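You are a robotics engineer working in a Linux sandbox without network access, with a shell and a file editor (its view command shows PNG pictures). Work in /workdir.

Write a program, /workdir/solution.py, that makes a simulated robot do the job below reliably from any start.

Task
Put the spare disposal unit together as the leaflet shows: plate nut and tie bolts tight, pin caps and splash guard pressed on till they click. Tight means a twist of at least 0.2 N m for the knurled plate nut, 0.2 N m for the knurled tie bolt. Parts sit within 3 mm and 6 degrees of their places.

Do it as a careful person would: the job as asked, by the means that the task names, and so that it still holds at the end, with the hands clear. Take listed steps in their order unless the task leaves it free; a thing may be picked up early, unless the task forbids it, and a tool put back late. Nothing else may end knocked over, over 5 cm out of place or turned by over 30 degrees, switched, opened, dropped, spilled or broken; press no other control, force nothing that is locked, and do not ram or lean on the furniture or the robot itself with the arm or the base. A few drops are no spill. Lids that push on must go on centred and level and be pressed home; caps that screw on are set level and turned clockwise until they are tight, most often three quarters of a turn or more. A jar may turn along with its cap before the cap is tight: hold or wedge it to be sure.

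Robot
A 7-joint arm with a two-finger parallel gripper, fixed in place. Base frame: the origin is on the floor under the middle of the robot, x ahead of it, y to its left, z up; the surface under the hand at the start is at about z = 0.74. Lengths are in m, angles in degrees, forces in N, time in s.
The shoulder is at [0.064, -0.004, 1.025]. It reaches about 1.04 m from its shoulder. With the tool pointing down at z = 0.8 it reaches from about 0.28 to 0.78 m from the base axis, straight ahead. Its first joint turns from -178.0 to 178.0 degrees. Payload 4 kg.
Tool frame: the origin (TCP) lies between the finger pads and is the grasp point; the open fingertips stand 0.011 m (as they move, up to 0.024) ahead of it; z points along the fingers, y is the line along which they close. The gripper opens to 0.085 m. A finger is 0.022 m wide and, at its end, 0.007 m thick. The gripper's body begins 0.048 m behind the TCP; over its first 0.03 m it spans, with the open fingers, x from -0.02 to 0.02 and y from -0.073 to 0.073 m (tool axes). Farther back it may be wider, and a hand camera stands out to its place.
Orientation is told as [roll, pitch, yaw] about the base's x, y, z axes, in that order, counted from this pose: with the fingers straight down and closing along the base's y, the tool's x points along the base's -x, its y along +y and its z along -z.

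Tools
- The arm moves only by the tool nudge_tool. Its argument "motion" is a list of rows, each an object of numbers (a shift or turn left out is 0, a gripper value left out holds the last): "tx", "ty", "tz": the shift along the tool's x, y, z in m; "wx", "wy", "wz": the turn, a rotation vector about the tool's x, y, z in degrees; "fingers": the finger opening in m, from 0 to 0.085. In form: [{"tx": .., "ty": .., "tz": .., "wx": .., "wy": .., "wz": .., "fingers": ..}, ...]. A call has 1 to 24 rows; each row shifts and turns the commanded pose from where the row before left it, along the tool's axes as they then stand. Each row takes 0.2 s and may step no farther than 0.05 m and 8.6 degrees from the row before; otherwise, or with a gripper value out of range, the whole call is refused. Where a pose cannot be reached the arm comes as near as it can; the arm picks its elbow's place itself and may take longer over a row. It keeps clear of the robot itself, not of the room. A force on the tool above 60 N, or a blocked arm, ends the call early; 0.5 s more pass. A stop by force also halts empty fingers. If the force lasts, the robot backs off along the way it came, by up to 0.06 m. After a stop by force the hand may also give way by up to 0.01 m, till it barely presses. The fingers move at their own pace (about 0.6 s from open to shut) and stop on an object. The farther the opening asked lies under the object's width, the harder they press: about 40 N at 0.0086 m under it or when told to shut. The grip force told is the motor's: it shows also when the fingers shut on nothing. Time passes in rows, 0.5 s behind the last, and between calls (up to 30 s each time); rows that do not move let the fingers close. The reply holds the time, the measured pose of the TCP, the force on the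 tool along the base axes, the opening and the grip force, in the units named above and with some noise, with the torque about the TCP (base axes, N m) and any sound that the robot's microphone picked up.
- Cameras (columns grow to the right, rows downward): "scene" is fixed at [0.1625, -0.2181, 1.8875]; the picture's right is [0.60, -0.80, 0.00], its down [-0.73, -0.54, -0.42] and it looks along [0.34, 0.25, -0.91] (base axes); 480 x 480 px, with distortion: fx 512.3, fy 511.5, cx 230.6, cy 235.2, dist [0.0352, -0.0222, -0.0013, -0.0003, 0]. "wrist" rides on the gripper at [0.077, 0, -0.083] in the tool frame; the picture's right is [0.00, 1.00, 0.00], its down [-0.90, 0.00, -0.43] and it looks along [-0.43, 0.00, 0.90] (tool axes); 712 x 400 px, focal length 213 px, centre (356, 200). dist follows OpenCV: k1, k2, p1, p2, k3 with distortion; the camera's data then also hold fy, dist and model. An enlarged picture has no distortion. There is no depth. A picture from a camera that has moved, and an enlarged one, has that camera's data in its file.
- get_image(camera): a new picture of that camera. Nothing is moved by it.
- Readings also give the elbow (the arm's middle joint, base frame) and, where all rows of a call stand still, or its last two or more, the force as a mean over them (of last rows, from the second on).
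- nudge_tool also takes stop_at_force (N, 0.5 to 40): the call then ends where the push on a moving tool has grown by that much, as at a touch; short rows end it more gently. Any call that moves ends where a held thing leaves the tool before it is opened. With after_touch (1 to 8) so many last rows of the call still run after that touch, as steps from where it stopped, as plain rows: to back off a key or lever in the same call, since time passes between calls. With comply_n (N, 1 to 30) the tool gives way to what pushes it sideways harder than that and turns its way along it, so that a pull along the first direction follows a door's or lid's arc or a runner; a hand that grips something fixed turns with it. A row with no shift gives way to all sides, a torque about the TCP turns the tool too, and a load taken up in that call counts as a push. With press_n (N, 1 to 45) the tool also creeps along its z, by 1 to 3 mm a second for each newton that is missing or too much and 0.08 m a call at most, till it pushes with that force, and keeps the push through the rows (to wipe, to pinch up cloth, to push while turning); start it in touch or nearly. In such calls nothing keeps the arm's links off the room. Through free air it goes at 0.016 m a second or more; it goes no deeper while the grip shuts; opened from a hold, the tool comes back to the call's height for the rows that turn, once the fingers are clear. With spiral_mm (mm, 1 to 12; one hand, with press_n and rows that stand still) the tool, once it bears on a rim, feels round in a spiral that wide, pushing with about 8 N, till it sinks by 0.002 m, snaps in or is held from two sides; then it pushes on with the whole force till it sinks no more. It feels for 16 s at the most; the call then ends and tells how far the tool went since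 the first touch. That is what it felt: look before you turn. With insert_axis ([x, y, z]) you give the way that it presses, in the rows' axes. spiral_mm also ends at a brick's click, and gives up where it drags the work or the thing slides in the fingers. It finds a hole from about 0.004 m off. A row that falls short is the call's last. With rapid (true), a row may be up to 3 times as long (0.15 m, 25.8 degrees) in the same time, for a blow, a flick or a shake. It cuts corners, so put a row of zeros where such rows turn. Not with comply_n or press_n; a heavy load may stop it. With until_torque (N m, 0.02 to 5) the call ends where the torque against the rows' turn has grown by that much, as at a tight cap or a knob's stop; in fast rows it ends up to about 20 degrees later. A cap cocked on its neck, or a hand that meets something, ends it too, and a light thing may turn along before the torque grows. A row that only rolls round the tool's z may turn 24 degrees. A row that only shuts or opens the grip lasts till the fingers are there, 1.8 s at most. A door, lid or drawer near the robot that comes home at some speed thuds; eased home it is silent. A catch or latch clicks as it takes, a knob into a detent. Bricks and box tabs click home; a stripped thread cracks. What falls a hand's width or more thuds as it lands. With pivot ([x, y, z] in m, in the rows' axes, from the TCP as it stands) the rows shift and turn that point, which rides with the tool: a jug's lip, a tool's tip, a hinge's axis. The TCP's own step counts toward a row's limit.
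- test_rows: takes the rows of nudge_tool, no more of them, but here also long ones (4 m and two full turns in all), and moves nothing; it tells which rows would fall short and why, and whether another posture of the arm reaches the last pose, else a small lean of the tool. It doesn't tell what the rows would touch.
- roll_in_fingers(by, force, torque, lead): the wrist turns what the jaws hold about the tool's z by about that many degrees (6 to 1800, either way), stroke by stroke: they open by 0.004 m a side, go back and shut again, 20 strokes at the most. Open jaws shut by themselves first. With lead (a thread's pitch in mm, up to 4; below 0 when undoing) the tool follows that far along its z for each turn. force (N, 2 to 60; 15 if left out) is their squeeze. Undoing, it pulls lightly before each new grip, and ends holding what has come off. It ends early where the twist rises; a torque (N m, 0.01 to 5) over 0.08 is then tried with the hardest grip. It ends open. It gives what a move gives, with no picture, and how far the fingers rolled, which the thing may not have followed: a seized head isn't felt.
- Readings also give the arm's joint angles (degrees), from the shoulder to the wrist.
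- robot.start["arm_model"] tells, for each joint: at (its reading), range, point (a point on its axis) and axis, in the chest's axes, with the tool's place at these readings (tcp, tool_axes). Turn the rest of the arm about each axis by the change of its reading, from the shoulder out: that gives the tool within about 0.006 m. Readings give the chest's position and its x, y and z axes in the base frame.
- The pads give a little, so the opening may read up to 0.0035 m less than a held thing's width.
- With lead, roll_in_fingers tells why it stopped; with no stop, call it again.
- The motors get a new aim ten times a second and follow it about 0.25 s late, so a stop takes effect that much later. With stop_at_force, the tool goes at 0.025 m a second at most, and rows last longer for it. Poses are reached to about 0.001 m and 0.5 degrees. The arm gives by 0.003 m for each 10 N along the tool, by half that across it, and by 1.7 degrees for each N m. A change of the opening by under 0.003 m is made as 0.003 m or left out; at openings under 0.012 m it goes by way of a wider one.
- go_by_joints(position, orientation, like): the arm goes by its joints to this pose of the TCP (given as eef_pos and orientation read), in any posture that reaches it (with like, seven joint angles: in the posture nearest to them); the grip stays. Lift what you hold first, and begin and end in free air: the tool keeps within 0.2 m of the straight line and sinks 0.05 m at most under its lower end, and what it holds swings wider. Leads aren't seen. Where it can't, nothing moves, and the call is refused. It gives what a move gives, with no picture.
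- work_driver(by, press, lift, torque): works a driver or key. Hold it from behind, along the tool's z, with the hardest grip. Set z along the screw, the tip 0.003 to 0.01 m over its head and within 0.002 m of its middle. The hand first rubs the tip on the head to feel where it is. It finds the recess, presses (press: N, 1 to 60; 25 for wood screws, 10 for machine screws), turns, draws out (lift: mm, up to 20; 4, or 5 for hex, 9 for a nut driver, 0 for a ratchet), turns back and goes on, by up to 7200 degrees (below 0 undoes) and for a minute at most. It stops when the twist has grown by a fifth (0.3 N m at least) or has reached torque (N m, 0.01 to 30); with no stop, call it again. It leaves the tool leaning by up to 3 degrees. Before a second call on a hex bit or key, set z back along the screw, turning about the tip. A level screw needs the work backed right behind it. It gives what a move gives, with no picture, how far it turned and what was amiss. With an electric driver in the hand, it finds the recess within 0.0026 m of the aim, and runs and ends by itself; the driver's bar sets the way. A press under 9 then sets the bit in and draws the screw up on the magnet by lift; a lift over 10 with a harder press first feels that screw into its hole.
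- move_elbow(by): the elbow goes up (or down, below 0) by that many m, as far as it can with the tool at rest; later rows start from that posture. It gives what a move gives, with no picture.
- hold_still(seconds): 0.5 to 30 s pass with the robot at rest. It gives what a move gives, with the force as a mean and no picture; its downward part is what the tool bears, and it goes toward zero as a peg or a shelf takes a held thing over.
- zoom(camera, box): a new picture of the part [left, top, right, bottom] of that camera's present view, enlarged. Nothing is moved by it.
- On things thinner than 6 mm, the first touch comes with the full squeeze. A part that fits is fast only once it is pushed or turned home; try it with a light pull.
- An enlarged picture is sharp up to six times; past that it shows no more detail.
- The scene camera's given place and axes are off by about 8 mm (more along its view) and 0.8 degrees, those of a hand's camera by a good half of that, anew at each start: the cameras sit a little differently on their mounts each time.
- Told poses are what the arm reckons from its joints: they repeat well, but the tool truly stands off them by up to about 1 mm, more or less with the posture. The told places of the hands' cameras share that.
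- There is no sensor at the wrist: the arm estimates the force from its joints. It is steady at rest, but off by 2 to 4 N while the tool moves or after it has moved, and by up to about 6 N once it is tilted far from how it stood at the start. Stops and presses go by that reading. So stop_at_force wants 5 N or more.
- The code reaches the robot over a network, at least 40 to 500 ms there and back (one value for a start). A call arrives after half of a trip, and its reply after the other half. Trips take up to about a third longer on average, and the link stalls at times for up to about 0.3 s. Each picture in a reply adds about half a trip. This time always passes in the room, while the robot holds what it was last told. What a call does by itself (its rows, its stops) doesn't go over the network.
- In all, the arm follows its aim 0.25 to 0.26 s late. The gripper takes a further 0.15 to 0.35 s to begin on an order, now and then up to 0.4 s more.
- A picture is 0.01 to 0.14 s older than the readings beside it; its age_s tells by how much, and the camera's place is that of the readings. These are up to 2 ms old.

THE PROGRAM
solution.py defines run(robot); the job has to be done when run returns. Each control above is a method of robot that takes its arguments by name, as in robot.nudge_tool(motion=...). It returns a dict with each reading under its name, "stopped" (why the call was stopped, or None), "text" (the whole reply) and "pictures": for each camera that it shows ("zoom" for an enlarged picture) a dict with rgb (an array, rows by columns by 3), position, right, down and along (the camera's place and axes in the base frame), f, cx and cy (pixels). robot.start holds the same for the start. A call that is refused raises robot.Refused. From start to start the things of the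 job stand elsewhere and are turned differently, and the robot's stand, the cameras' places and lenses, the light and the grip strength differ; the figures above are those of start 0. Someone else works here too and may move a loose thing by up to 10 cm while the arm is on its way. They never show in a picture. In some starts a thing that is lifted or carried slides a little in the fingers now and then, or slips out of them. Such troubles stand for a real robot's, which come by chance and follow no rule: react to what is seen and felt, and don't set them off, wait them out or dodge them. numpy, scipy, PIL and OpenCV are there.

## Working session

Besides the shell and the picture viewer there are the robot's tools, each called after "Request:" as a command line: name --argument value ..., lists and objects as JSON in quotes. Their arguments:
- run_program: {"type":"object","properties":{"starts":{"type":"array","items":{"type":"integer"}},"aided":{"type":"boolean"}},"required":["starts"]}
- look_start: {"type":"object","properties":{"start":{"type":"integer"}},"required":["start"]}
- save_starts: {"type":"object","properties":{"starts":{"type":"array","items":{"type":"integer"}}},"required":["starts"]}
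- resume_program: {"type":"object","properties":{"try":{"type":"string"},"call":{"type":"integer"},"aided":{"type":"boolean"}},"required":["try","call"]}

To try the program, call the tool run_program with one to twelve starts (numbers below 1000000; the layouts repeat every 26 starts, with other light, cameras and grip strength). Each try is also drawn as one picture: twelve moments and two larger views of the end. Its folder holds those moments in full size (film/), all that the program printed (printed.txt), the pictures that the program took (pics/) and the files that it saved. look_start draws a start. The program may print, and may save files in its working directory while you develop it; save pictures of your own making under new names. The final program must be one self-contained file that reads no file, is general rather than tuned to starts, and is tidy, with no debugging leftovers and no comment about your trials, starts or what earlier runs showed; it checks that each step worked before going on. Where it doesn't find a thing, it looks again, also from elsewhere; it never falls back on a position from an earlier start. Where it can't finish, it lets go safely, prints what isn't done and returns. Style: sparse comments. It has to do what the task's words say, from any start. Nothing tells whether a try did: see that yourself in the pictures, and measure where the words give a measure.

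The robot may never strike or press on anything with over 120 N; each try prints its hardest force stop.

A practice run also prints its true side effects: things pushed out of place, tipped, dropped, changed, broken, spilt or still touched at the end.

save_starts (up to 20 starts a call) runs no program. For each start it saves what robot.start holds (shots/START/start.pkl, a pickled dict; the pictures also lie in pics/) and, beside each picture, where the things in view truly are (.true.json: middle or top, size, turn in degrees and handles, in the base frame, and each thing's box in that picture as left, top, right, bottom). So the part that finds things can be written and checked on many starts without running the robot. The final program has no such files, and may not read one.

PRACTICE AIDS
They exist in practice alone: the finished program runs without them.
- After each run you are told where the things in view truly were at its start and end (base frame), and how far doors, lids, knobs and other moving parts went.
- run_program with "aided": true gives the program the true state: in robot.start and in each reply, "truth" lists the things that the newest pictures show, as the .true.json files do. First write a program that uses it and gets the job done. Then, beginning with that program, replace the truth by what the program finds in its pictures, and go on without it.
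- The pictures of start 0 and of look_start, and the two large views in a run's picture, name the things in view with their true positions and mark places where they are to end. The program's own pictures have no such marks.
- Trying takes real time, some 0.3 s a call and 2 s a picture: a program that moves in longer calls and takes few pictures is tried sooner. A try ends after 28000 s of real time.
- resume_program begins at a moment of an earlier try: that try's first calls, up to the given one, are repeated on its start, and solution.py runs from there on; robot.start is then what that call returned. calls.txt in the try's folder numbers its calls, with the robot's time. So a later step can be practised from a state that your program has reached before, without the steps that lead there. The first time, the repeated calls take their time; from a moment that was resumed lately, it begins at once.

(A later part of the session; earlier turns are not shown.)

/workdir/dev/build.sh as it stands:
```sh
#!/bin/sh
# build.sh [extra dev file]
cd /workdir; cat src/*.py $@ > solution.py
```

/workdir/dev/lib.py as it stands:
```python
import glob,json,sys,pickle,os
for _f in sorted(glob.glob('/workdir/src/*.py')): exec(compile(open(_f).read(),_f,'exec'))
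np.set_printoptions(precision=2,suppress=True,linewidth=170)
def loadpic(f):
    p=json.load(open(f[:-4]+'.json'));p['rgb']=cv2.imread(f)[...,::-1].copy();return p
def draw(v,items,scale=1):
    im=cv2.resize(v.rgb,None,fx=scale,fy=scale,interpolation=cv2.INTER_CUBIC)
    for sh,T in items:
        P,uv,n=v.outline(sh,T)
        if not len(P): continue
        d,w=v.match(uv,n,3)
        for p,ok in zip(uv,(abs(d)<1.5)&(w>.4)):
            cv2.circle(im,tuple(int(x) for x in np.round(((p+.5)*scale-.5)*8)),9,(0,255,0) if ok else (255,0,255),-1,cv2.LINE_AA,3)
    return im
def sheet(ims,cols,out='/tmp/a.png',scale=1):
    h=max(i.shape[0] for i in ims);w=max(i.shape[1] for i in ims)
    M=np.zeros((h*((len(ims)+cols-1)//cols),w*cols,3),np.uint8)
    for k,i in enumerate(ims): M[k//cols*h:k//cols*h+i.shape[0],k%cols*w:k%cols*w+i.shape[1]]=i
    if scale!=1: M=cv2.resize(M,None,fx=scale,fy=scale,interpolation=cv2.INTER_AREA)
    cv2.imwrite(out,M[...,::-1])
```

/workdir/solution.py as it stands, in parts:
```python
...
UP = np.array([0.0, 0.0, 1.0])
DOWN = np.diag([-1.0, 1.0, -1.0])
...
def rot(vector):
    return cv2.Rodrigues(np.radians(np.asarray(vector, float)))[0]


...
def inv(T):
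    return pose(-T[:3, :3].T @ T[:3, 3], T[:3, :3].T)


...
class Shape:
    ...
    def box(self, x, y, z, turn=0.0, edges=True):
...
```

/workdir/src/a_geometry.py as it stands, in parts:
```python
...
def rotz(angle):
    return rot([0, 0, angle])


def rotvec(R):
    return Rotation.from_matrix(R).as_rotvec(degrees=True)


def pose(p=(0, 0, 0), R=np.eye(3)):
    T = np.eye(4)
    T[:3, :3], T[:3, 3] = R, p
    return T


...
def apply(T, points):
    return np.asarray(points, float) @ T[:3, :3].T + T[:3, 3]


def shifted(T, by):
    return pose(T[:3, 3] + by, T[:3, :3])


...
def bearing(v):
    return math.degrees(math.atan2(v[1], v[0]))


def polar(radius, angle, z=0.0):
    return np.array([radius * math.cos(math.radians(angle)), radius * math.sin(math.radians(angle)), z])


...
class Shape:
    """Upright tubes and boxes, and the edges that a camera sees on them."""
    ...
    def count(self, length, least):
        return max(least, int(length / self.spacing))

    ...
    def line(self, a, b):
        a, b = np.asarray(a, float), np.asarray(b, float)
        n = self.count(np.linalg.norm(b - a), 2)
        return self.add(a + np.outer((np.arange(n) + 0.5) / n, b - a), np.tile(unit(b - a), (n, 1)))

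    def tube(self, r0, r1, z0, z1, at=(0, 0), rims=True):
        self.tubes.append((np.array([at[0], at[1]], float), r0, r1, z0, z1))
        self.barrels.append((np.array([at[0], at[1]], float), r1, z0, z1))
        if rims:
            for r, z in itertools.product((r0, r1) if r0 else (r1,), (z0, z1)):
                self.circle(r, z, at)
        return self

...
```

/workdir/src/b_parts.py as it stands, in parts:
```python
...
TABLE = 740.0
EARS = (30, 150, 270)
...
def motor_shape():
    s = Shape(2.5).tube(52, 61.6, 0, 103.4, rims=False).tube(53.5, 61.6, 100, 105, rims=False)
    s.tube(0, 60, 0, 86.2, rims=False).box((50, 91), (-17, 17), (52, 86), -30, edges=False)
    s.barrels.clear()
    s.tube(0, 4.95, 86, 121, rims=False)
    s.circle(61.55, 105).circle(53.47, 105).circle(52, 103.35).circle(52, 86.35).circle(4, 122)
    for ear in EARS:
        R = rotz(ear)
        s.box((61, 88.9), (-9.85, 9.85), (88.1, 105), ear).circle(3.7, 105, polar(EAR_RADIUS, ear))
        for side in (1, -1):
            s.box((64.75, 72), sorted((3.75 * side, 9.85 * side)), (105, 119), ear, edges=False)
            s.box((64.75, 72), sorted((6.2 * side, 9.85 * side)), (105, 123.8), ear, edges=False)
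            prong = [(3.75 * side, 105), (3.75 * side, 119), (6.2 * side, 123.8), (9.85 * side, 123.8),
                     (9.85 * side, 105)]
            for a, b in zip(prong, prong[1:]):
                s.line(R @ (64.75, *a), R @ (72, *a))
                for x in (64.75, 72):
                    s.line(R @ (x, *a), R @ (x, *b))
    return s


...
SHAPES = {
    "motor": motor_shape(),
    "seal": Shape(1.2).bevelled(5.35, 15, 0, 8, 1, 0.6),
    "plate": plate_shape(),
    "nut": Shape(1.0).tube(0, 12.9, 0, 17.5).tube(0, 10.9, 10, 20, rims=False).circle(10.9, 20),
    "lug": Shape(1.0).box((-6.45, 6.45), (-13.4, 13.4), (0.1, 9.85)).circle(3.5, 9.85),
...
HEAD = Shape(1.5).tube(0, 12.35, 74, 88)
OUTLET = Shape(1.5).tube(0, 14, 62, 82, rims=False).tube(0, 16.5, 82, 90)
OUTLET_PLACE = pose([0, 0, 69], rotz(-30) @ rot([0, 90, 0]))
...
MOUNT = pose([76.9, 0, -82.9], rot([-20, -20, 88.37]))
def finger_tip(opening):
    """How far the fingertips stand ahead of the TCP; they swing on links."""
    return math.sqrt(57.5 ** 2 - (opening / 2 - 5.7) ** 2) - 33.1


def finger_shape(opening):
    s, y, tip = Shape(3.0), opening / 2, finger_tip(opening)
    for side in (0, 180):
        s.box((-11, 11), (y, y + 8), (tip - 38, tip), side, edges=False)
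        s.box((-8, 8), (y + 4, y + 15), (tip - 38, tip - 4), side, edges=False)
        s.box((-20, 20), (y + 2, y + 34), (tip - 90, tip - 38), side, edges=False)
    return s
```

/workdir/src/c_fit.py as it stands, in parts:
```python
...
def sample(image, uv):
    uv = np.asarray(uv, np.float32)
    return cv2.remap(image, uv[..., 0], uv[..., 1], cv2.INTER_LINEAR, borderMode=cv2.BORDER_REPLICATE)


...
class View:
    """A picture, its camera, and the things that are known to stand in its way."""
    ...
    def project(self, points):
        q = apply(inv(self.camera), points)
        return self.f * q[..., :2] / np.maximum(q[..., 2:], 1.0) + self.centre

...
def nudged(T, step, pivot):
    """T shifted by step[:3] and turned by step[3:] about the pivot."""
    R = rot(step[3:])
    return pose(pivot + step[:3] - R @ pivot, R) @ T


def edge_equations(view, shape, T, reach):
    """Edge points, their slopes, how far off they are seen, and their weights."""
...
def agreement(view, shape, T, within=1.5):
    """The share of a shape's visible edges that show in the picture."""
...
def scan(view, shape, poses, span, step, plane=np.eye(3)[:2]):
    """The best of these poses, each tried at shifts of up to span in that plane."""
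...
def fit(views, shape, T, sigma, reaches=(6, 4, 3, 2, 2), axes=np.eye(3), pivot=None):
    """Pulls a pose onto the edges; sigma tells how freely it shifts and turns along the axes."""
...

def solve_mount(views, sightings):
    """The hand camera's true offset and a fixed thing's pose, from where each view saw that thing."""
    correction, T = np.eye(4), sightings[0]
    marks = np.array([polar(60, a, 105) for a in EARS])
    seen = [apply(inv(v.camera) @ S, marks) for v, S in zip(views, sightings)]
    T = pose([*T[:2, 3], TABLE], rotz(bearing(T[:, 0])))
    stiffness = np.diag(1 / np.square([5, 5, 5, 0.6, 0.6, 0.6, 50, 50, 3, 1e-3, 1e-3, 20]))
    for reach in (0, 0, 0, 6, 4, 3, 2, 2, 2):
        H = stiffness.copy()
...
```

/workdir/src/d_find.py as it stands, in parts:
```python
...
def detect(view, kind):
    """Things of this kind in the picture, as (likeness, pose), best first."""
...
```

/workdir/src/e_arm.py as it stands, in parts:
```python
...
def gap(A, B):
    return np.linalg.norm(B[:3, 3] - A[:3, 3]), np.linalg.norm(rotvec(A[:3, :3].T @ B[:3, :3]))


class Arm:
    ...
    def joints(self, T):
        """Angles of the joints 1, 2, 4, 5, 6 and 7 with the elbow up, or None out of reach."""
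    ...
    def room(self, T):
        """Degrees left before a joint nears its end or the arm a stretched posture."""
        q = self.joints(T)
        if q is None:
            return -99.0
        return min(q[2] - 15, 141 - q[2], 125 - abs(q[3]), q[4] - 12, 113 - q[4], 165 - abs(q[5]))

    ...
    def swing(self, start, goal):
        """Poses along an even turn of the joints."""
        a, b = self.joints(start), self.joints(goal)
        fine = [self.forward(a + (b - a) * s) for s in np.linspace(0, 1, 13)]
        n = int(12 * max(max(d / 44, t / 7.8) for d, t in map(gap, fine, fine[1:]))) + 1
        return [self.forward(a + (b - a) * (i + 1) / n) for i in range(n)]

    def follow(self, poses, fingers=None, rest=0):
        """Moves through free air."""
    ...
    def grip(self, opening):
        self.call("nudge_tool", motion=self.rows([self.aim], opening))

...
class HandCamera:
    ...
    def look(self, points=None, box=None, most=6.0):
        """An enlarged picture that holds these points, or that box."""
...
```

View /tmp/a.png

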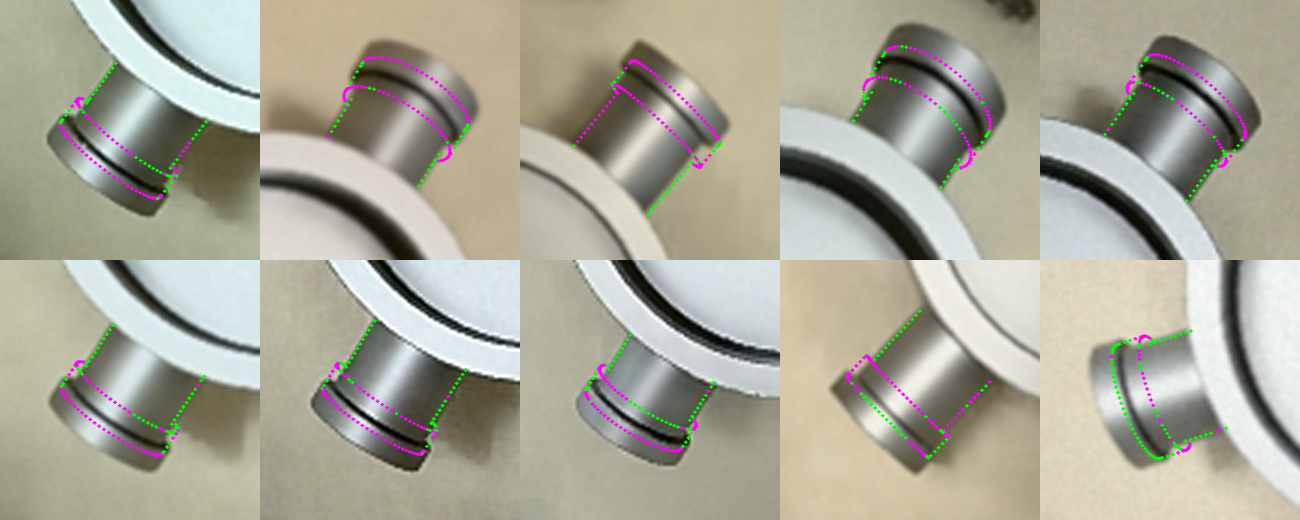

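```bash
cd /workdir && python - <<'E'
def sub(f,a,b):
    s=open(f).read(); assert s.count(a)==1,(f,a,s.count(a)); open(f,'w').write(s.replace(a,b))
sub('src/b_parts.py','tube(0, 14, 62, 82, rims=False).tube(0, 16.5, 82, 90)','tube(0, 14, 62, 88, rims=False).tube(0, 16.5, 88, 96)')
sub('src/b_parts.py','box((50, 91), (-17, 17)','box((50, 96), (-17, 17)')
E
cat > dev/x_cal.py <<'E'
import pickle,time
def run(robot):
    arm=Arm(robot);cam=HandCamera(arm);out=open('out.txt','w');log=[]
    def P(*a): print(*a,file=out,flush=True)
    sc=robot.start['pictures']['scene']
    mid=1000*(sc['position']+sc['along']*(0.74-sc['position'][2])/sc['along'][2])
    az=bearing(mid-arm.shoulder)
    def go(G):
        arm.follow(arm.swing(arm.aim,G),rest=1);P(arm.reply['clock'],arm.reply['joint angles'],np.round(arm.joints(G),1),np.round(gap(G,arm.tool),2))
    def keep(tag,v):
        log.append((tag,dict(rgb=v.rgb,f=v.f,cx=v.centre[0]+.5,cy=v.centre[1]+.5,position=v.told[:3,3]/1000,right=v.told[:3,0],down=v.told[:3,1],along=v.told[:3,2],opening=arm.opening,tool=v.tool,joints=arm.reply['joint angles'])));return v
    side=1 if arm.joints(arm.aim)[5]>0 else -1
    order=[-60,-40,-20,0,20,40,60];V=[]
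    if bearing(arm.aim[:3,3]-arm.shoulder)>az: order=order[::-1]
    for d in order:
        R=rotz(az+d-90*side)@DOWN@rot([0,10,0])
        c=np.r_[(arm.shoulder+polar(np.clip(np.linalg.norm((mid-arm.shoulder)[:2]),420,600),az+d))[:2],1170]
        go(pose(c-R@MOUNT[:3,3],R))
        V.append(keep('survey',cam.look(box=[170,38,542,247])))
        if d==20:
            for w in (85,60,30,14,0):
                arm.grip(w);keep('fingers',cam.look(apply(arm.tool,[[11,-w/2-22,30],[11,w/2+22,-20],[-11,0,-10]])))
            arm.grip(85)
    M=max([f for v in V[2:5] for f in detect(v,'motor')],key=lambda f:f[0])[1]
    az=bearing(M[:3,3]-arm.shoulder)
    for turn,lean,z in ((140,0,175),(50,20,200),(-50,0,175),(-140,-10,200)):
        R=rotz(az-turn*side)@DOWN@rot([0,lean,0])
        G=pose(M[:3,3]+UP*z+polar(-15,az),R)
        if arm.room(G)<0: P('no',turn);continue
        go(G);keep('cal',cam.look(apply(M,[polar(100,a,110) for a in range(0,360,30)])))
    pickle.dump((log,mid,robot.start['truth']),open('log.pkl','wb'))
E
dev/build.sh dev/x_cal.py
```

```text
(no output)
```

Request:
run_program --starts '[0,2,4,7,9,19]' --aided true

```text
start 0: the program ran to its end; ended at 48 s after 34 calls; force stops 0; side effects: none; picture: runs/008_start0/film.png
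truly, at the start (base frame, m): shaft seal middle [0.337, 0.489, 0.744], turned 115.0 degrees; turning plate middle [0.603, 0.298, 0.751], turned -171.0 degrees; swivel lug middle [0.382, 0.075, 0.745], turned -40.0 degrees; swivel lug middle [0.354, 0.37, 0.745], turned -10.0 degrees; slotted ring middle [0.451, 0.419, 0.757], turned 179.0 degrees; green gasket middle [0.605, 0.46, 0.755], turned -100.0 degrees; black hopper middle [0.637, -0.054, 0.783], turned -172.0 degrees; mounting ring middle [0.435, -0.316, 0.744], turned -5.0 degrees; knurled plate nut middle [0.691, 0.164, 0.75], turned 135.0 degrees; splash guard middle [0.613, -0.303, 0.748], turned 148.0 degrees; red pin cap middle [0.486, 0.315, 0.745], turned -180.0 degrees; red pin cap middle [0.43, 0.537, 0.745], turned 90.0 degrees; knurled tie bolt middle [0.506, -0.093, 0.748], turned 137.0 degrees; knurled tie bolt middle [0.525, -0.03, 0.748], turned -25.0 degrees; knurled tie bolt middle [0.432, -0.198, 0.748], turned -140.0 degrees; disposal unit motor middle [0.511, 0.145, 0.802], turned -90.0 degrees
truly, at the end (base frame, m): turning plate middle [0.603, 0.298, 0.751], turned -171.0 degrees; swivel lug middle [0.382, 0.075, 0.745], turned -40.0 degrees; swivel lug middle [0.354, 0.37, 0.745], turned -10.0 degrees; slotted ring middle [0.451, 0.419, 0.757], turned 179.0 degrees; green gasket middle [0.605, 0.46, 0.755], turned -100.0 degrees; black hopper middle [0.637, -0.054, 0.783], turned -172.0 degrees; mounting ring middle [0.435, -0.316, 0.744], turned -5.0 degrees; knurled plate nut middle [0.691, 0.164, 0.75], turned 135.0 degrees; splash guard middle [0.613, -0.303, 0.748], turned 148.0 degrees; red pin cap middle [0.486, 0.315, 0.745], turned -180.0 degrees; red pin cap middle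 [0.43, 0.537, 0.745], turned 90.0 degrees; knurled tie bolt middle [0.506, -0.093, 0.748], turned 137.0 degrees; knurled tie bolt middle [0.525, -0.03, 0.748], turned -25.0 degrees; knurled tie bolt middle [0.432, -0.198, 0.748], turned -140.0 degrees; disposal unit motor middle [0.511, 0.145, 0.802], turned -90.0 degrees; bolt block middle [0.38, -0.05, 0.76], turned -90.0 degrees

start 2: the program ran to its end; ended at 45 s after 34 calls; force stops 0; side effects: none; picture: runs/008_start2/film.png
truly, at the start (base frame, m): shaft seal middle [0.5, 0.37, 0.744], turned -166.0 degrees; turning plate middle [0.602, 0.393, 0.751], turned 68.0 degrees; swivel lug middle [0.497, 0.51, 0.745], turned 12.0 degrees; swivel lug middle [0.57, 0.294, 0.745], turned 169.0 degrees; slotted ring middle [0.612, 0.589, 0.757], turned -117.0 degrees; green gasket middle [0.76, 0.44, 0.755], turned -90.0 degrees; black hopper middle [0.887, -0.046, 0.783], turned 59.0 degrees; mounting ring middle [0.552, -0.266, 0.744], turned -3.0 degrees; knurled plate nut middle [0.66, 0.023, 0.75], turned 74.0 degrees; splash guard middle [0.691, -0.313, 0.748], turned -16.0 degrees; red pin cap middle [0.519, 0.116, 0.745], turned -44.0 degrees; red pin cap middle [0.516, 0.424, 0.745], turned -106.0 degrees; knurled tie bolt middle [0.675, -0.049, 0.748], turned 65.0 degrees; knurled tie bolt middle [0.509, 0.261, 0.748], turned -166.0 degrees; knurled tie bolt middle [0.702, -0.187, 0.748], turned 43.0 degrees; bolt block middle [0.53, -0.05, 0.76], turned -90.0 degrees
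truly, at the end (base frame, m): shaft seal middle [0.5, 0.37, 0.744], turned -166.0 degrees; turning plate middle [0.602, 0.393, 0.751], turned 68.0 degrees; swivel lug middle [0.497, 0.51, 0.745], turned 12.0 degrees; swivel lug middle [0.57, 0.294, 0.745], turned 169.0 degrees; slotted ring middle [0.612, 0.589, 0.757], turned -117.0 degrees; green gasket middle [0.76, 0.44, 0.755], turned -90.0 degrees; black hopper middle [0.887, -0.046, 0.783], turned 59.0 degrees; mounting ring middle [0.552, -0.266, 0.744], turned -3.0 degrees; knurled plate nut middle [0.66, 0.023, 0.75], turned 74.0 degrees; splash guard middle [0.691, -0.313, 0.748], turned -16.0 degrees; red pin cap middle [0.516, 0.424, 0.745], turned -106.0 degrees; knurled tie bolt middle [0.675, -0.049, 0.748], turned 65.0 degrees; knurled tie bolt middle [0.509, 0.261, 0.748], turned -166.0 degrees; knurled tie bolt middle [0.702, -0.187, 0.748], turned 43.0 degrees; disposal unit motor middle [0.661, 0.145, 0.802], turned -90.0 degrees; bolt block middle [0.53, -0.05, 0.76], turned -90.0 degrees

start 4: the program ran to its end; ended at 49 s after 34 calls; force stops 0; side effects: none; picture: runs/008_start4/film.png
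truly, at the start (base frame, m): shaft seal middle [0.525, 0.582, 0.744], turned -114.0 degrees; turning plate middle [0.607, 0.311, 0.751], turned -95.0 degrees; swivel lug middle [0.453, 0.326, 0.745], turned -45.0 degrees; swivel lug middle [0.465, 0.105, 0.745], turned 85.0 degrees; slotted ring middle [0.558, 0.468, 0.757], turned -84.0 degrees; green gasket middle [0.708, 0.456, 0.755], turned -83.0 degrees; black hopper middle [0.701, -0.042, 0.783], turned -5.0 degrees; mounting ring middle [0.481, -0.317, 0.744], turned -45.0 degrees; knurled plate nut middle [0.743, 0.194, 0.75], turned 61.0 degrees; splash guard middle [0.679, -0.251, 0.748], turned -120.0 degrees; red pin cap middle [0.622, 0.566, 0.745], turned 154.0 degrees; red pin cap middle [0.428, 0.411, 0.745], turned 42.0 degrees; knurled tie bolt middle [0.426, -0.114, 0.748], turned 162.0 degrees; knurled tie bolt middle [0.565, -0.166, 0.748], turned -28.0 degrees; knurled tie bolt middle [0.569, -0.041, 0.748], turned 11.0 degrees; bolt block middle [0.48, -0.05, 0.76], turned -90.0 degrees
truly, at the end (base frame, m): shaft seal middle [0.525, 0.582, 0.744], turned -114.0 degrees; turning plate middle [0.607, 0.311, 0.751], turned -95.0 degrees; swivel lug middle [0.453, 0.326, 0.745], turned -45.0 degrees; swivel lug middle [0.465, 0.105, 0.745], turned 85.0 degrees; slotted ring middle [0.558, 0.468, 0.757], turned -84.0 degrees; green gasket middle [0.708, 0.456, 0.755], turned -83.0 degrees; black hopper middle [0.701, -0.042, 0.783], turned -5.0 degrees; mounting ring middle [0.481, -0.317, 0.744], turned -45.0 degrees; knurled plate nut middle [0.743, 0.194, 0.75], turned 61.0 degrees; splash guard middle [0.679, -0.251, 0.748], turned -120.0 degrees; red pin cap middle [0.622, 0.566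, 0.745], turned 154.0 degrees; red pin cap middle [0.428, 0.411, 0.745], turned 42.0 degrees; knurled tie bolt middle [0.426, -0.114, 0.748], turned 162.0 degrees; knurled tie bolt middle [0.565, -0.166, 0.748], turned -28.0 degrees; knurled tie bolt middle [0.569, -0.041, 0.748], turned 11.0 degrees; disposal unit motor middle [0.611, 0.145, 0.802], turned -90.0 degrees

start 7: the program ran to its end; ended at 51 s after 34 calls; force stops 0; side effects: none; picture: runs/008_start7/film.png
truly, at the start (base frame, m): shaft seal middle [0.43, 0.124, 0.744], turned 80.0 degrees; turning plate middle [0.51, 0.209, 0.751], turned -92.0 degrees; swivel lug middle [0.377, 0.043, 0.745], turned -95.0 degrees; swivel lug middle [0.429, 0.073, 0.745], turned -174.0 degrees; slotted ring middle [0.5, 0.412, 0.757], turned -9.0 degrees; green gasket middle [0.65, 0.287, 0.755], turned -94.0 degrees; black hopper middle [0.764, -0.16, 0.783], turned 103.0 degrees; mounting ring middle [0.496, -0.41, 0.744], turned 6.0 degrees; knurled plate nut middle [0.415, 0.177, 0.75], turned 134.0 degrees; splash guard middle [0.716, -0.398, 0.748], turned -65.0 degrees; red pin cap middle [0.409, 0.439, 0.745], turned -60.0 degrees; red pin cap middle [0.418, 0.255, 0.745], turned -35.0 degrees; knurled tie bolt middle [0.379, -0.35, 0.748], turned 67.0 degrees; knurled tie bolt middle [0.42, -0.04, 0.748], turned 127.0 degrees; knurled tie bolt middle [0.534, -0.297, 0.748], turned 166.0 degrees; bolt block middle [0.43, -0.2, 0.76], turned -90.0 degrees
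truly, at the end (base frame, m): shaft seal middle [0.43, 0.124, 0.744], turned 80.0 degrees; turning plate middle [0.51, 0.209, 0.751], turned -92.0 degrees; swivel lug middle [0.377, 0.043, 0.745], turned -95.0 degrees; swivel lug middle [0.429, 0.073, 0.745], turned -174.0 degrees; slotted ring middle [0.5, 0.412, 0.757], turned -9.0 degrees; green gasket middle [0.65, 0.287, 0.755], turned -94.0 degrees; black hopper middle [0.764, -0.16, 0.783], turned 103.0 degrees; mounting ring middle [0.496, -0.41, 0.744], turned 6.0 degrees; knurled plate nut middle [0.415, 0.177, 0.75], turned 134.0 degrees; splash guard middle [0.716, -0.398, 0.748], turned -65.0 degrees; red pin cap middle [0.409, 0.439, 0.745], turned -60.0 degrees; red pin cap middle [0.418, 0.255, 0.745], turned -35.0 degrees; knurled tie bolt middle [0.379, -0.35, 0.748], turned 67.0 degrees; knurled tie bolt middle [0.42, -0.04, 0.748], turned 127.0 degrees; knurled tie bolt middle [0.534, -0.297, 0.748], turned 166.0 degrees; disposal unit motor middle [0.562, -0.005, 0.802], turned -90.0 degrees

start 9: the program ran to its end; ended at 52 s after 34 calls; force stops 0; side effects: none; picture: runs/008_start9/film.png
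truly, at the start (base frame, m): shaft seal middle [0.573, 0.191, 0.744], turned -129.0 degrees; turning plate middle [0.468, 0.128, 0.751], turned -1.0 degrees; swivel lug middle [0.515, 0.21, 0.745], turned 80.0 degrees; swivel lug middle [0.461, 0.0, 0.745], turned -169.0 degrees; slotted ring middle [0.586, 0.497, 0.757], turned 0.0 degrees; green gasket middle [0.635, 0.33, 0.755], turned -60.0 degrees; black hopper middle [0.783, -0.178, 0.783], turned 7.0 degrees; mounting ring middle [0.507, -0.379, 0.744], turned -97.0 degrees; knurled plate nut middle [0.463, 0.374, 0.75], turned -2.0 degrees; splash guard middle [0.669, -0.345, 0.748], turned -68.0 degrees; red pin cap middle [0.43, 0.414, 0.745], turned -115.0 degrees; red pin cap middle [0.525, 0.38, 0.745], turned -98.0 degrees; knurled tie bolt middle [0.503, 0.015, 0.748], turned 175.0 degrees; knurled tie bolt middle [0.457, -0.388, 0.752], turned -2.0 degrees; knurled tie bolt middle [0.405, -0.311, 0.748], turned 166.0 degrees; bolt block middle [0.48, -0.15, 0.76], turned -90.0 degrees
truly, at the end (base frame, m): shaft seal middle [0.573, 0.191, 0.744], turned -129.0 degrees; turning plate middle [0.468, 0.128, 0.751], turned -1.0 degrees; swivel lug middle [0.515, 0.21, 0.745], turned 80.0 degrees; swivel lug middle [0.461, 0.0, 0.745], turned -169.0 degrees; slotted ring middle [0.586, 0.497, 0.757], turned 0.0 degrees; green gasket middle [0.635, 0.33, 0.755], turned -60.0 degrees; black hopper middle [0.783, -0.178, 0.783], turned 7.0 degrees; mounting ring middle [0.507, -0.379, 0.744], turned -97.0 degrees; knurled plate nut middle [0.463, 0.374, 0.75], turned -2.0 degrees; splash guard middle [0.669, -0.345, 0.748], turned -68.0 degrees; red pin cap middle [0.43, 0.414, 0.745], turned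 -115.0 degrees; red pin cap middle [0.525, 0.38, 0.745], turned -98.0 degrees; knurled tie bolt middle [0.503, 0.015, 0.748], turned 175.0 degrees; knurled tie bolt middle [0.457, -0.388, 0.752], turned -2.0 degrees; knurled tie bolt middle [0.405, -0.311, 0.748], turned 166.0 degrees; disposal unit motor middle [0.611, 0.045, 0.802], turned -90.0 degrees

start 19: the program ran to its end; ended at 46 s after 34 calls; force stops 0; side effects: none; picture: runs/008_start19/film.png
truly, at the start (base frame, m): shaft seal middle [0.273, 0.402, 0.744], turned -50.0 degrees; turning plate middle [0.316, 0.494, 0.751], turned -88.0 degrees; swivel lug middle [0.301, 0.661, 0.745], turned 86.0 degrees; swivel lug middle [0.518, 0.418, 0.745], turned 1.0 degrees; slotted ring middle [0.333, 0.796, 0.757], turned 113.0 degrees; green gasket middle [0.503, 0.63, 0.755], turned -93.0 degrees; black hopper middle [0.588, 0.115, 0.783], turned -9.0 degrees; mounting ring middle [0.346, -0.056, 0.744], turned 111.0 degrees; knurled plate nut middle [0.575, 0.283, 0.75], turned -109.0 degrees; splash guard middle [0.517, -0.07, 0.748], turned 170.0 degrees; red pin cap middle [0.234, 0.691, 0.745], turned -36.0 degrees; red pin cap middle [0.366, 0.643, 0.745], turned -102.0 degrees; knurled tie bolt middle [0.353, 0.144, 0.748], turned 150.0 degrees; knurled tie bolt middle [0.421, 0.464, 0.748], turned -100.0 degrees; knurled tie bolt middle [0.236, -0.019, 0.748], turned -17.0 degrees; disposal unit motor middle [0.411, 0.345, 0.802], turned -90.0 degrees
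truly, at the end (base frame, m): shaft seal middle [0.273, 0.402, 0.744], turned -50.0 degrees; turning plate middle [0.316, 0.494, 0.751], turned -88.0 degrees; swivel lug middle [0.301, 0.661, 0.745], turned 86.0 degrees; swivel lug middle [0.518, 0.418, 0.745], turned 1.0 degrees; slotted ring middle [0.333, 0.796, 0.757], turned 113.0 degrees; green gasket middle [0.503, 0.63, 0.755], turned -93.0 degrees; black hopper middle [0.588, 0.115, 0.783], turned -9.0 degrees; mounting ring middle [0.346, -0.056, 0.744], turned 111.0 degrees; knurled plate nut middle [0.575, 0.283, 0.75], turned -109.0 degrees; splash guard middle [0.517, -0.07, 0.748], turned 170.0 degrees; red pin cap middle [0.234, 0.691, 0.745], turned -36.0 degrees; red pin cap middle [0.366, 0.643, 0.745], turned -102.0 degrees; knurled tie bolt middle [0.353, 0.144, 0.748], turned 150.0 degrees; knurled tie bolt middle [0.421, 0.464, 0.748], turned -100.0 degrees; knurled tie bolt middle [0.236, -0.019, 0.748], turned -17.0 degrees; disposal unit motor middle [0.411, 0.345, 0.802], turned -90.0 degrees
```

```bash
cd /workdir/dev; cat > t1.py <<'E'
from lib import *
ims=[];res={}
for s in (0,2,4,7,9,19):
    log,mid,truth=pickle.load(open(f'/workdir/runs/008_start{s}/log.pkl','rb'))
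    def mk(p): return View(p,tool=p['tool'],screens=[(finger_shape(p['opening']),p['tool'],0.6)])
    S=[mk(p) for t,p in log if t=='survey'];C=[mk(p) for t,p in log if t=='cal']
    F=[(f[0],f[1],v) for v in S[2:5] for f in detect(v,'motor')[:1] if f[0]>1.2]
    M=max(F,key=lambda f:f[0])[1]
    sights=[]
    for v in C:
        T=scan(v,SHAPES['motor'],[M@pose([0,0,z],rotz(a)) for a in (-1,0,1) for z in(-4,0,4)],12,1.0)
        T=fit([v],SHAPES['motor'],T,[5,5,5,1,1,2],(8,6,4,3,2,2));sights.append(T)
    X,M=solve_mount(C+[f[2] for f in F],sights+[f[1] for f in F])
    print(s,X[:3,3],rotvec(X[:3,:3]),M[:3,3],round(bearing(M[:,0]),2),[round(agreement(v,SHAPES['motor'],M),2) for v in C])
    print('   ',[(fit([v],SHAPES['motor'],M,[2,2,2,0,0,0],(3,2,2))[:3,3]-M[:3,3]) for v in C+[f[2] for f in F]])
    res[s]=(X,M)
    if s in(0,4,19):
        for t,p in [l for l in log if l[0]=='fingers'][::2]:
            v=View(p,X);w=p['opening'];y=w/2;tip=finger_tip(w);print(w,end=' ')
            sh=Shape(1.0)
            for side in (0,180): sh.box((-11,11),(y,y+7),(tip-37.5,tip),side)
            v.rgb=(255*(v.rgb/255)**.6).astype(np.uint8)
            ims.append(draw(v,[(sh,p['tool'])]))
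pickle.dump(res,open('cal8.pkl','wb'))
sheet(ims,3,scale=.9)
E
python t1.py
```

```text
0 [-0.63  2.23  0.53] [ 0.29  0.17 -0.28] [524.36 150.16 739.59] 30.09 [0.86, 0.87, 0.87, 0.86]
    [array([-0.  ,  0.1 , -0.03]), array([ 0.05, -0.04,  0.  ]), array([ 0.06, -0.01,  0.14]), array([-0.08, -0.11, -0.01]), array([-0.09,  0.06,  0.08]), array([ 0.  ,  0.04, -0.51])]
85.2 30.0 0.0 2 [-0.61  1.74 -6.08] [-0.07  0.15 -0.03] [675.3  150.86 738.48] 30.51 [0.87, 0.81, 0.84, 0.82]
    [array([ 0.07,  0.07, -0.08]), array([0.01, 0.23, 0.81]), array([-0.02,  0.05, -0.15]), array([-0.13, -0.28, -0.31]), array([ 0.1 , -0.25, -0.72])]
4 [ 3.72 -0.18 -3.87] [-0.15 -0.07  0.44] [624.95 150.15 740.25] 30.03 [0.89, 0.84, 0.89, 0.87]
    [array([ 0.14,  0.05, -0.02]), array([-0.42, -0.01, -0.55]), array([ 0.02, -0.11,  0.31]), array([ 0.05, -0.01,  0.07]), array([ 0.08,  0.15, -0.28]), array([ 0.16,  0.09, -0.27])]
85.1 30.4 0.0 7 [ 4.39 -0.47 -3.95] [-0.38  0.03  0.3 ] [575.16   0.04 739.76] 29.95 [0.83, 0.84, 0.84, 0.84]
    [array([0.11, 0.03, 0.15]), array([-0.12,  0.13, -0.08]), array([-0.01,  0.01, -0.11]), array([-0.06, -0.12,  0.01]), array([ 0.17, -0.16,  0.29]), array([ 0.13, -0.06, -0.39])]
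9 [ 2.43 -0.27  5.73] [ 0.04 -0.13 -0.01] [626.48  50.13 741.45] 29.78 [0.51, 0.55, 0.41, 0.48]
    [array([ 0.14, -0.02, -0.14]), array([-0.04,  0.07, -0.17]), array([-0.19,  0.24,  0.71]), array([-0.01,  0.14, -0.27]), array([-0.18, -0.33,  2.16])]
19 [ 0.31 -7.08  7.16] [-0.03  0.05 -0.16] [425.34 350.19 741.01] 29.81 [0.83, 0.83, 0.8, 0.86]
    [array([-0.1 ,  0.05,  0.02]), array([ 0.38, -0.08, -0.24]), array([ 0.  , -0.07,  0.01]), array([ 0.  , -0.1 ,  0.13]), array([-0.19,  0.23, -0.47])]
85.1 30.4 0.0 
```

View /tmp/a.png

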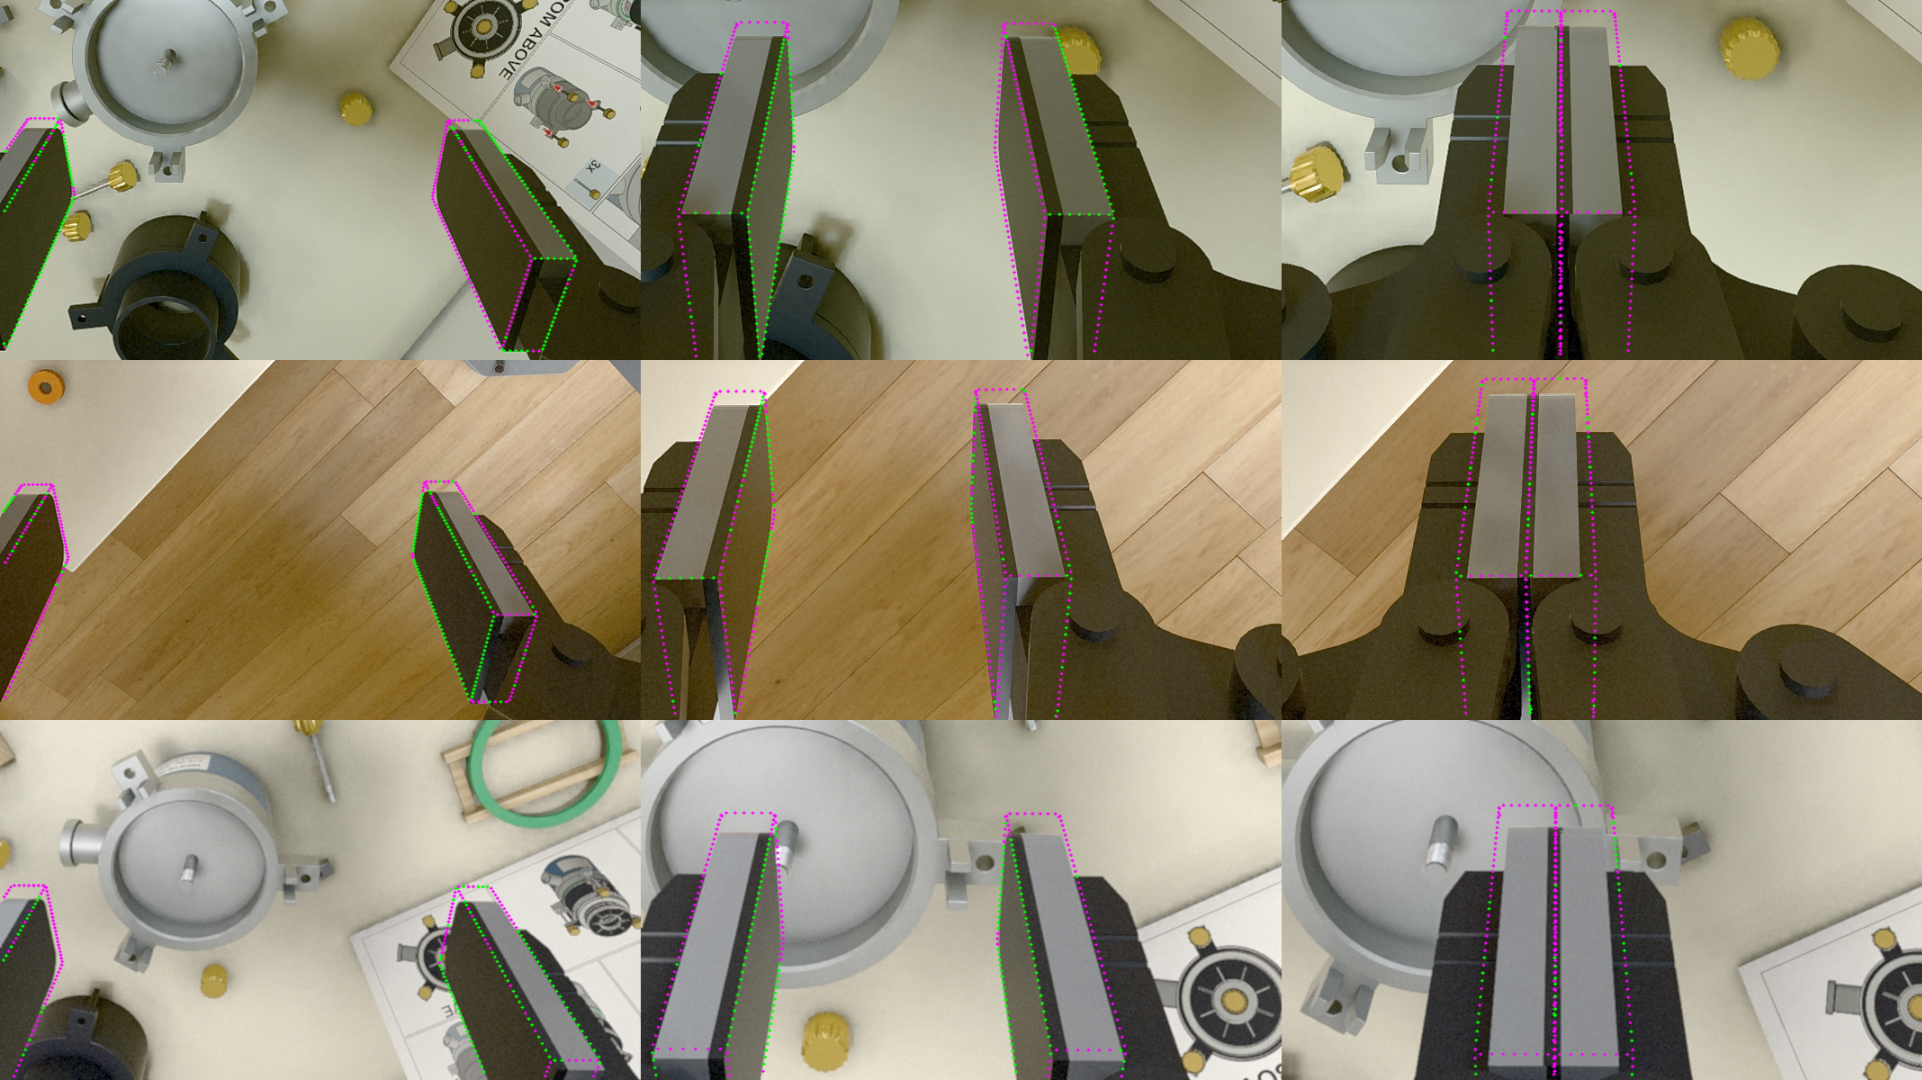

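```bash
cd /workdir/dev; cat > t1.py <<'E'
from lib import *
res=pickle.load(open('cal8.pkl','rb'))
ims=[]
for s in (0,7):
    log,mid,truth=pickle.load(open(f'/workdir/runs/008_start{s}/log.pkl','rb'))
    X,M=res[s]
    for t,p in [l for l in log if l[0]=='fingers'][:2]:
        v=View(p,X);w=p['opening']
        x,z=np.meshgrid(np.arange(-20,20,.125),np.arange(-35,30,.125))
        uv=v.project(apply(p['tool'],np.dstack([x,0*x+w/2,z])))
        im=(255*(sample(v.rgb,uv)/255)**.5).astype(np.uint8)
        for k in range(0,320,40): im[::6,k]=(255,0,0)
        for k in range(40,520,80): im[k,::6]=(255,0,0)
        im[280,::2]=(0,0,255);im[int((finger_tip(w)+35)*8),::2]=(0,255,0)
        ims.append(im)
log,mid,truth=pickle.load(open(f'/workdir/runs/008_start9/log.pkl','rb'))
X,M=res[9]
ims.append(draw(View([p for t,p in log if t=='cal'][2],X),[(SHAPES['motor'],M)],1.3)[:,150:790])
im=np.hstack(ims);sheet([im],1)
E
python t1.py
```

```text
(no output)
```

View /tmp/a.png

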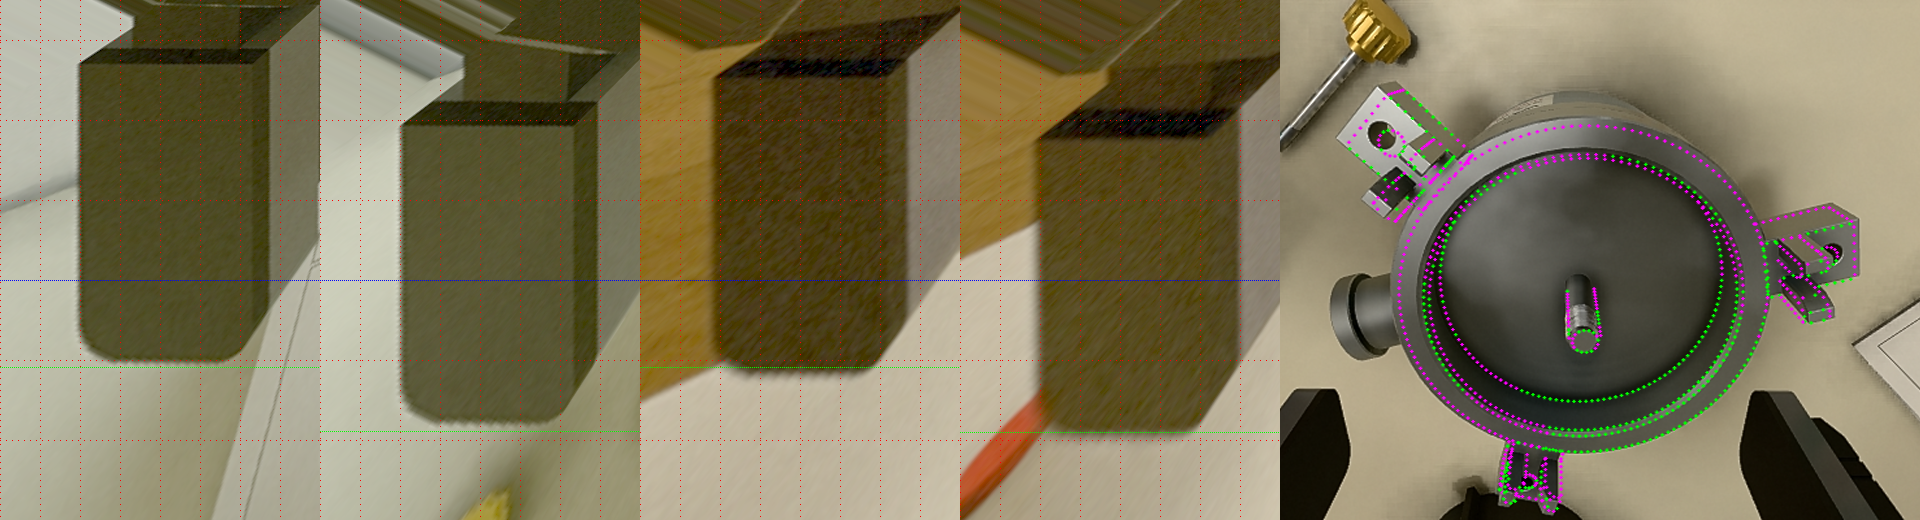

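```bash
cd /workdir && cat > dev/ed.py <<'E'
def sub(f,a,b,n=1):
    f='/workdir/'+(f if '/' in f else __import__('glob').glob('src/'+f+'*',root_dir='/workdir')[0])
    s=open(f).read(); assert s.count(a)==n,(f,a,s.count(a)); open(f,'w').write(s.replace(a,b))
E
cd dev; python - <<'E'
from ed import sub
sub('b_','''def finger_shape(opening):''','''def pad_shape(opening):
    s, tip = Shape(1.5), finger_tip(opening)
    corner = [(6 + 5 * math.cos(a), tip - 5 + 5 * math.sin(a)) for a in np.linspace(0, math.pi / 2, 5)]
    rim = [(11, tip - 37.5), *corner, *((-x, z) for x, z in corner[::-1]), (-11, tip - 37.5), (11, tip - 37.5)]
    for side in (1, -1):
        y = side * opening / 2
        s.line((11, y + 1.5 * side, tip - 37.5), (11, y + 6.5 * side, tip - 37.5))
        for a, b in zip(rim, rim[1:]):
            s.line((a[0], y, a[1]), (b[0], y, b[1]))
    return s


def finger_shape(opening):''')
sub('b_','''        s.box((-11, 11), (y, y + 8), (tip - 38, tip), side, edges=False)
        s.box((-8, 8), (y + 4, y + 15), (tip - 38, tip - 4), side, edges=False)
''','''        s.box((-11, 11), (y, y + 8), (tip - 38, tip - 3.5), side, edges=False)
        s.box((-8.7, 8.7), (y, y + 8), (tip - 38, tip), side, edges=False)
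        s.box((-8, 8), (y + 4, y + 15), (tip - 38, tip - 7), side, edges=False)
''')
s=open('../src/c_fit.py').read()
s=s[:s.index('def solve_mount')]+'''def mount_slopes(view, points, slopes):
    R, eye = view.camera[:3, :3], view.camera[:3, 3]
    return np.c_[-slopes @ R, -np.radians(np.cross(points - eye, slopes)) @ R]


def solve_mount(views, sightings, pad_view, pads):
    """The hand camera's true offset and the motor's pose, from where each view saw it."""
    correction, T = np.eye(4), sightings[0]
    marks = np.array([polar(60, a, 105) for a in EARS])
    seen = [apply(inv(v.camera) @ S, marks) for v, S in zip(views, sightings)]
    T = pose([*T[:2, 3], TABLE], rotz(bearing(T[:, 0])))
    stiffness = np.diag(1 / np.square([6, 6, 6, 0.6, 0.6, 0.6, 50, 50, 0.7, 1e-3, 1e-3, 20]))
    for reach in (0, 0, 0, 7, 5, 3, 2, 2, 2):
        H = stiffness.copy()
        g = -stiffness @ np.r_[correction[:3, 3], rotvec(correction[:3, :3]), 0, 0, T[2, 3] - TABLE, 0, 0, 0]
        for view, local in zip(views, seen):
            view.camera = view.told @ correction
            if reach:
                points, slopes, offsets, weights = edge_equations(view, SHAPES["motor"], T, reach)
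            else:
                points, slopes = np.repeat(apply(T, marks), 3, axis=0), np.tile(np.eye(3), (3, 1))
                offsets, weights = (apply(view.camera, local) - apply(T, marks)).ravel(), np.ones(9)
            J = np.c_[mount_slopes(view, points, slopes), slopes, np.radians(np.cross(points - T[:3, 3], slopes))]
            Hv, gv = J.T @ (J * weights[:, None]), J.T @ (weights * offsets)
            # Each view may be off by itself, as the arm's reckoning is.
            own = Hv[:, :6] @ np.linalg.inv(Hv[:6, :6] + np.diag(1 / np.square([0.25] * 3 + [0.05] * 3)))
            H += Hv - own @ Hv[:6]
            g += gv - own @ gv[:6]
        if reach:
            pad_view.camera = pad_view.told @ correction
            points, slopes, offsets, weights = edge_equations(pad_view, pads, pad_view.tool, reach)
            J = mount_slopes(pad_view, points, slopes)
            H[:6, :6] += 0.3 * J.T @ (J * weights[:, None])
            g[:6] += 0.3 * J.T @ (weights * offsets)
        step = np.linalg.solve(H, g)
        correction = correction @ pose(step[:3], rot(step[3:6]))
        T = nudged(T, step[6:], T[:3, 3])
    return correction, T


'''
open('../src/c_fit.py','w').write(s)
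E
cat > t1.py <<'E'
from lib import *
ims=[];res={}
for s in (0,2,4,7,9,19):
    log,mid,truth=pickle.load(open(f'/workdir/runs/008_start{s}/log.pkl','rb'))
    def mk(p): return View(p,tool=p['tool'],screens=[(finger_shape(p['opening']),p['tool'],0.6)])
    for k in (0,1):
        S=[mk(p) for t,p in log if t=='survey'];C=[mk(p) for t,p in log if t=='cal']
        F=[(f[0],f[1],v) for v in S[2:5] for f in detect(v,'motor')[:1] if f[0]>1.2]
        M=max(F,key=lambda f:f[0])[1];M[2,3]=TABLE
        sights=[]
        for v in C:
            T=scan(v,SHAPES['motor'],[shifted(M,z*v.camera[:3,2]) for z in range(-18,19,3)],18,1.0)
            T=fit([v],SHAPES['motor'],T,[5,5,5,1,1,2],(8,6,4,3,2,2));sights.append(T)
        ag=[round(agreement(v,SHAPES['motor'],T),2) for v,T in zip(C,sights)]
        p=[p for t,p in log if t=='fingers'][k];pv=View(p,tool=p['tool']);pads=pad_shape(p['opening'])
        X,M=solve_mount(C+[f[2] for f in F],sights+[f[1] for f in F],pv,pads)
        for v in C: v.camera=v.told@X
        print(s,p['opening'],X[:3,3],rotvec(X[:3,:3]),M[:3,3],round(bearing(M[:,0]),2),ag,[round(agreement(v,SHAPES['motor'],M),2) for v in C],round(agreement(pv,pads,pv.tool),2),(inv(pv.tool)@fit([pv],pads,pv.tool,[3,3,3,0,0,0]))[:3,3])
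E
python t1.py
```

```text
0 85.2 [-0.71  2.41  1.01] [ 0.35  0.18 -0.21] [524.3  150.19 739.22] 30.02 [0.86, 0.88, 0.87, 0.86] [0.87, 0.87, 0.87, 0.86] 0.89 [ 0.05 -0.   -0.04]
0 60.1 [-0.77  2.49  1.13] [ 0.37  0.19 -0.24] [524.28 150.2  739.13] 30.05 [0.86, 0.88, 0.87, 0.86] [0.87, 0.88, 0.86, 0.86] 0.95 [ 0.06  0.01 -0.05]
2 85.1 [-0.5   2.31 -6.87] [-0.02  0.11  0.07] [675.36 150.88 739.46] 30.41 [0.86, 0.85, 0.84, 0.83] [0.86, 0.76, 0.84, 0.82] 0.45 [ 0.4  -0.2   0.43]
2 59.9 [-0.1   1.89 -6.51] [-0.09 -0.    0.3 ] [675.4  150.78 739.16] 30.16 [0.86, 0.85, 0.84, 0.83] [0.86, 0.79, 0.83, 0.82] 0.41 [ 0.68 -0.26  0.44]
4 85.1 [ 4.05 -0.12 -3.35] [-0.1  -0.14  0.4 ] [624.93 150.09 739.81] 30.05 [0.89, 0.89, 0.89, 0.87] [0.89, 0.76, 0.88, 0.87] 0.85 [ 0.05 -0.01 -0.03]
4 60.5 [ 4.04 -0.43 -4.  ] [-0.2  -0.13  0.39] [624.98 150.2  740.32] 30.06 [0.89, 0.89, 0.89, 0.87] [0.89, 0.78, 0.89, 0.87] 0.92 [-0.04 -0.    0.02]
7 85.2 [ 4.6   0.17 -4.58] [-0.3  -0.03  0.27] [575.23   0.09 740.4 ] 29.98 [0.83, 0.85, 0.74, 0.84] [0.82, 0.83, 0.84, 0.84] 0.86 [0.04 0.   0.07]
7 60.0 [ 4.9  -0.83 -3.76] [-0.47 -0.08  0.23] [575.18   0.05 739.71] 29.98 [0.83, 0.85, 0.74, 0.84] [0.82, 0.82, 0.83, 0.85] 0.47 [0.57 0.24 0.67]
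9 85.1 [ 2.12  1.06 10.46] [ 0.5   0.2  -0.07] [625.62  50.69 740.42] 29.89 [0.86, 0.9, 0.89, 0.86] [0.73, 0.88, 0.78, 0.85] 0.37 [ 0.16  0.03 -0.04]
9 60.1 [ 1.76  0.78 10.85] [ 0.47  0.32 -0.23] [625.55  50.74 740.05] 30.05 [0.86, 0.9, 0.89, 0.86] [0.76, 0.88, 0.77, 0.84] 0.37 [ 0.5  -0.   -0.06]
19 85.1 [ 1.73 -3.87  5.31] [ 0.73 -0.31 -0.05] [424.67 350.34 740.73] 29.66 [0.83, 0.85, 0.49, 0.41] [0.44, 0.47, 0.53, 0.57] 0.33 [ 0.28 -0.01 -0.21]
19 60.5 [ 1.87 -3.36  5.45] [ 0.86 -0.38  0.01] [424.6  350.33 740.54] 29.61 [0.83, 0.85, 0.49, 0.41] [0.43, 0.47, 0.49, 0.55] 0.41 [ 0.19 -0.04  0.  ]
```

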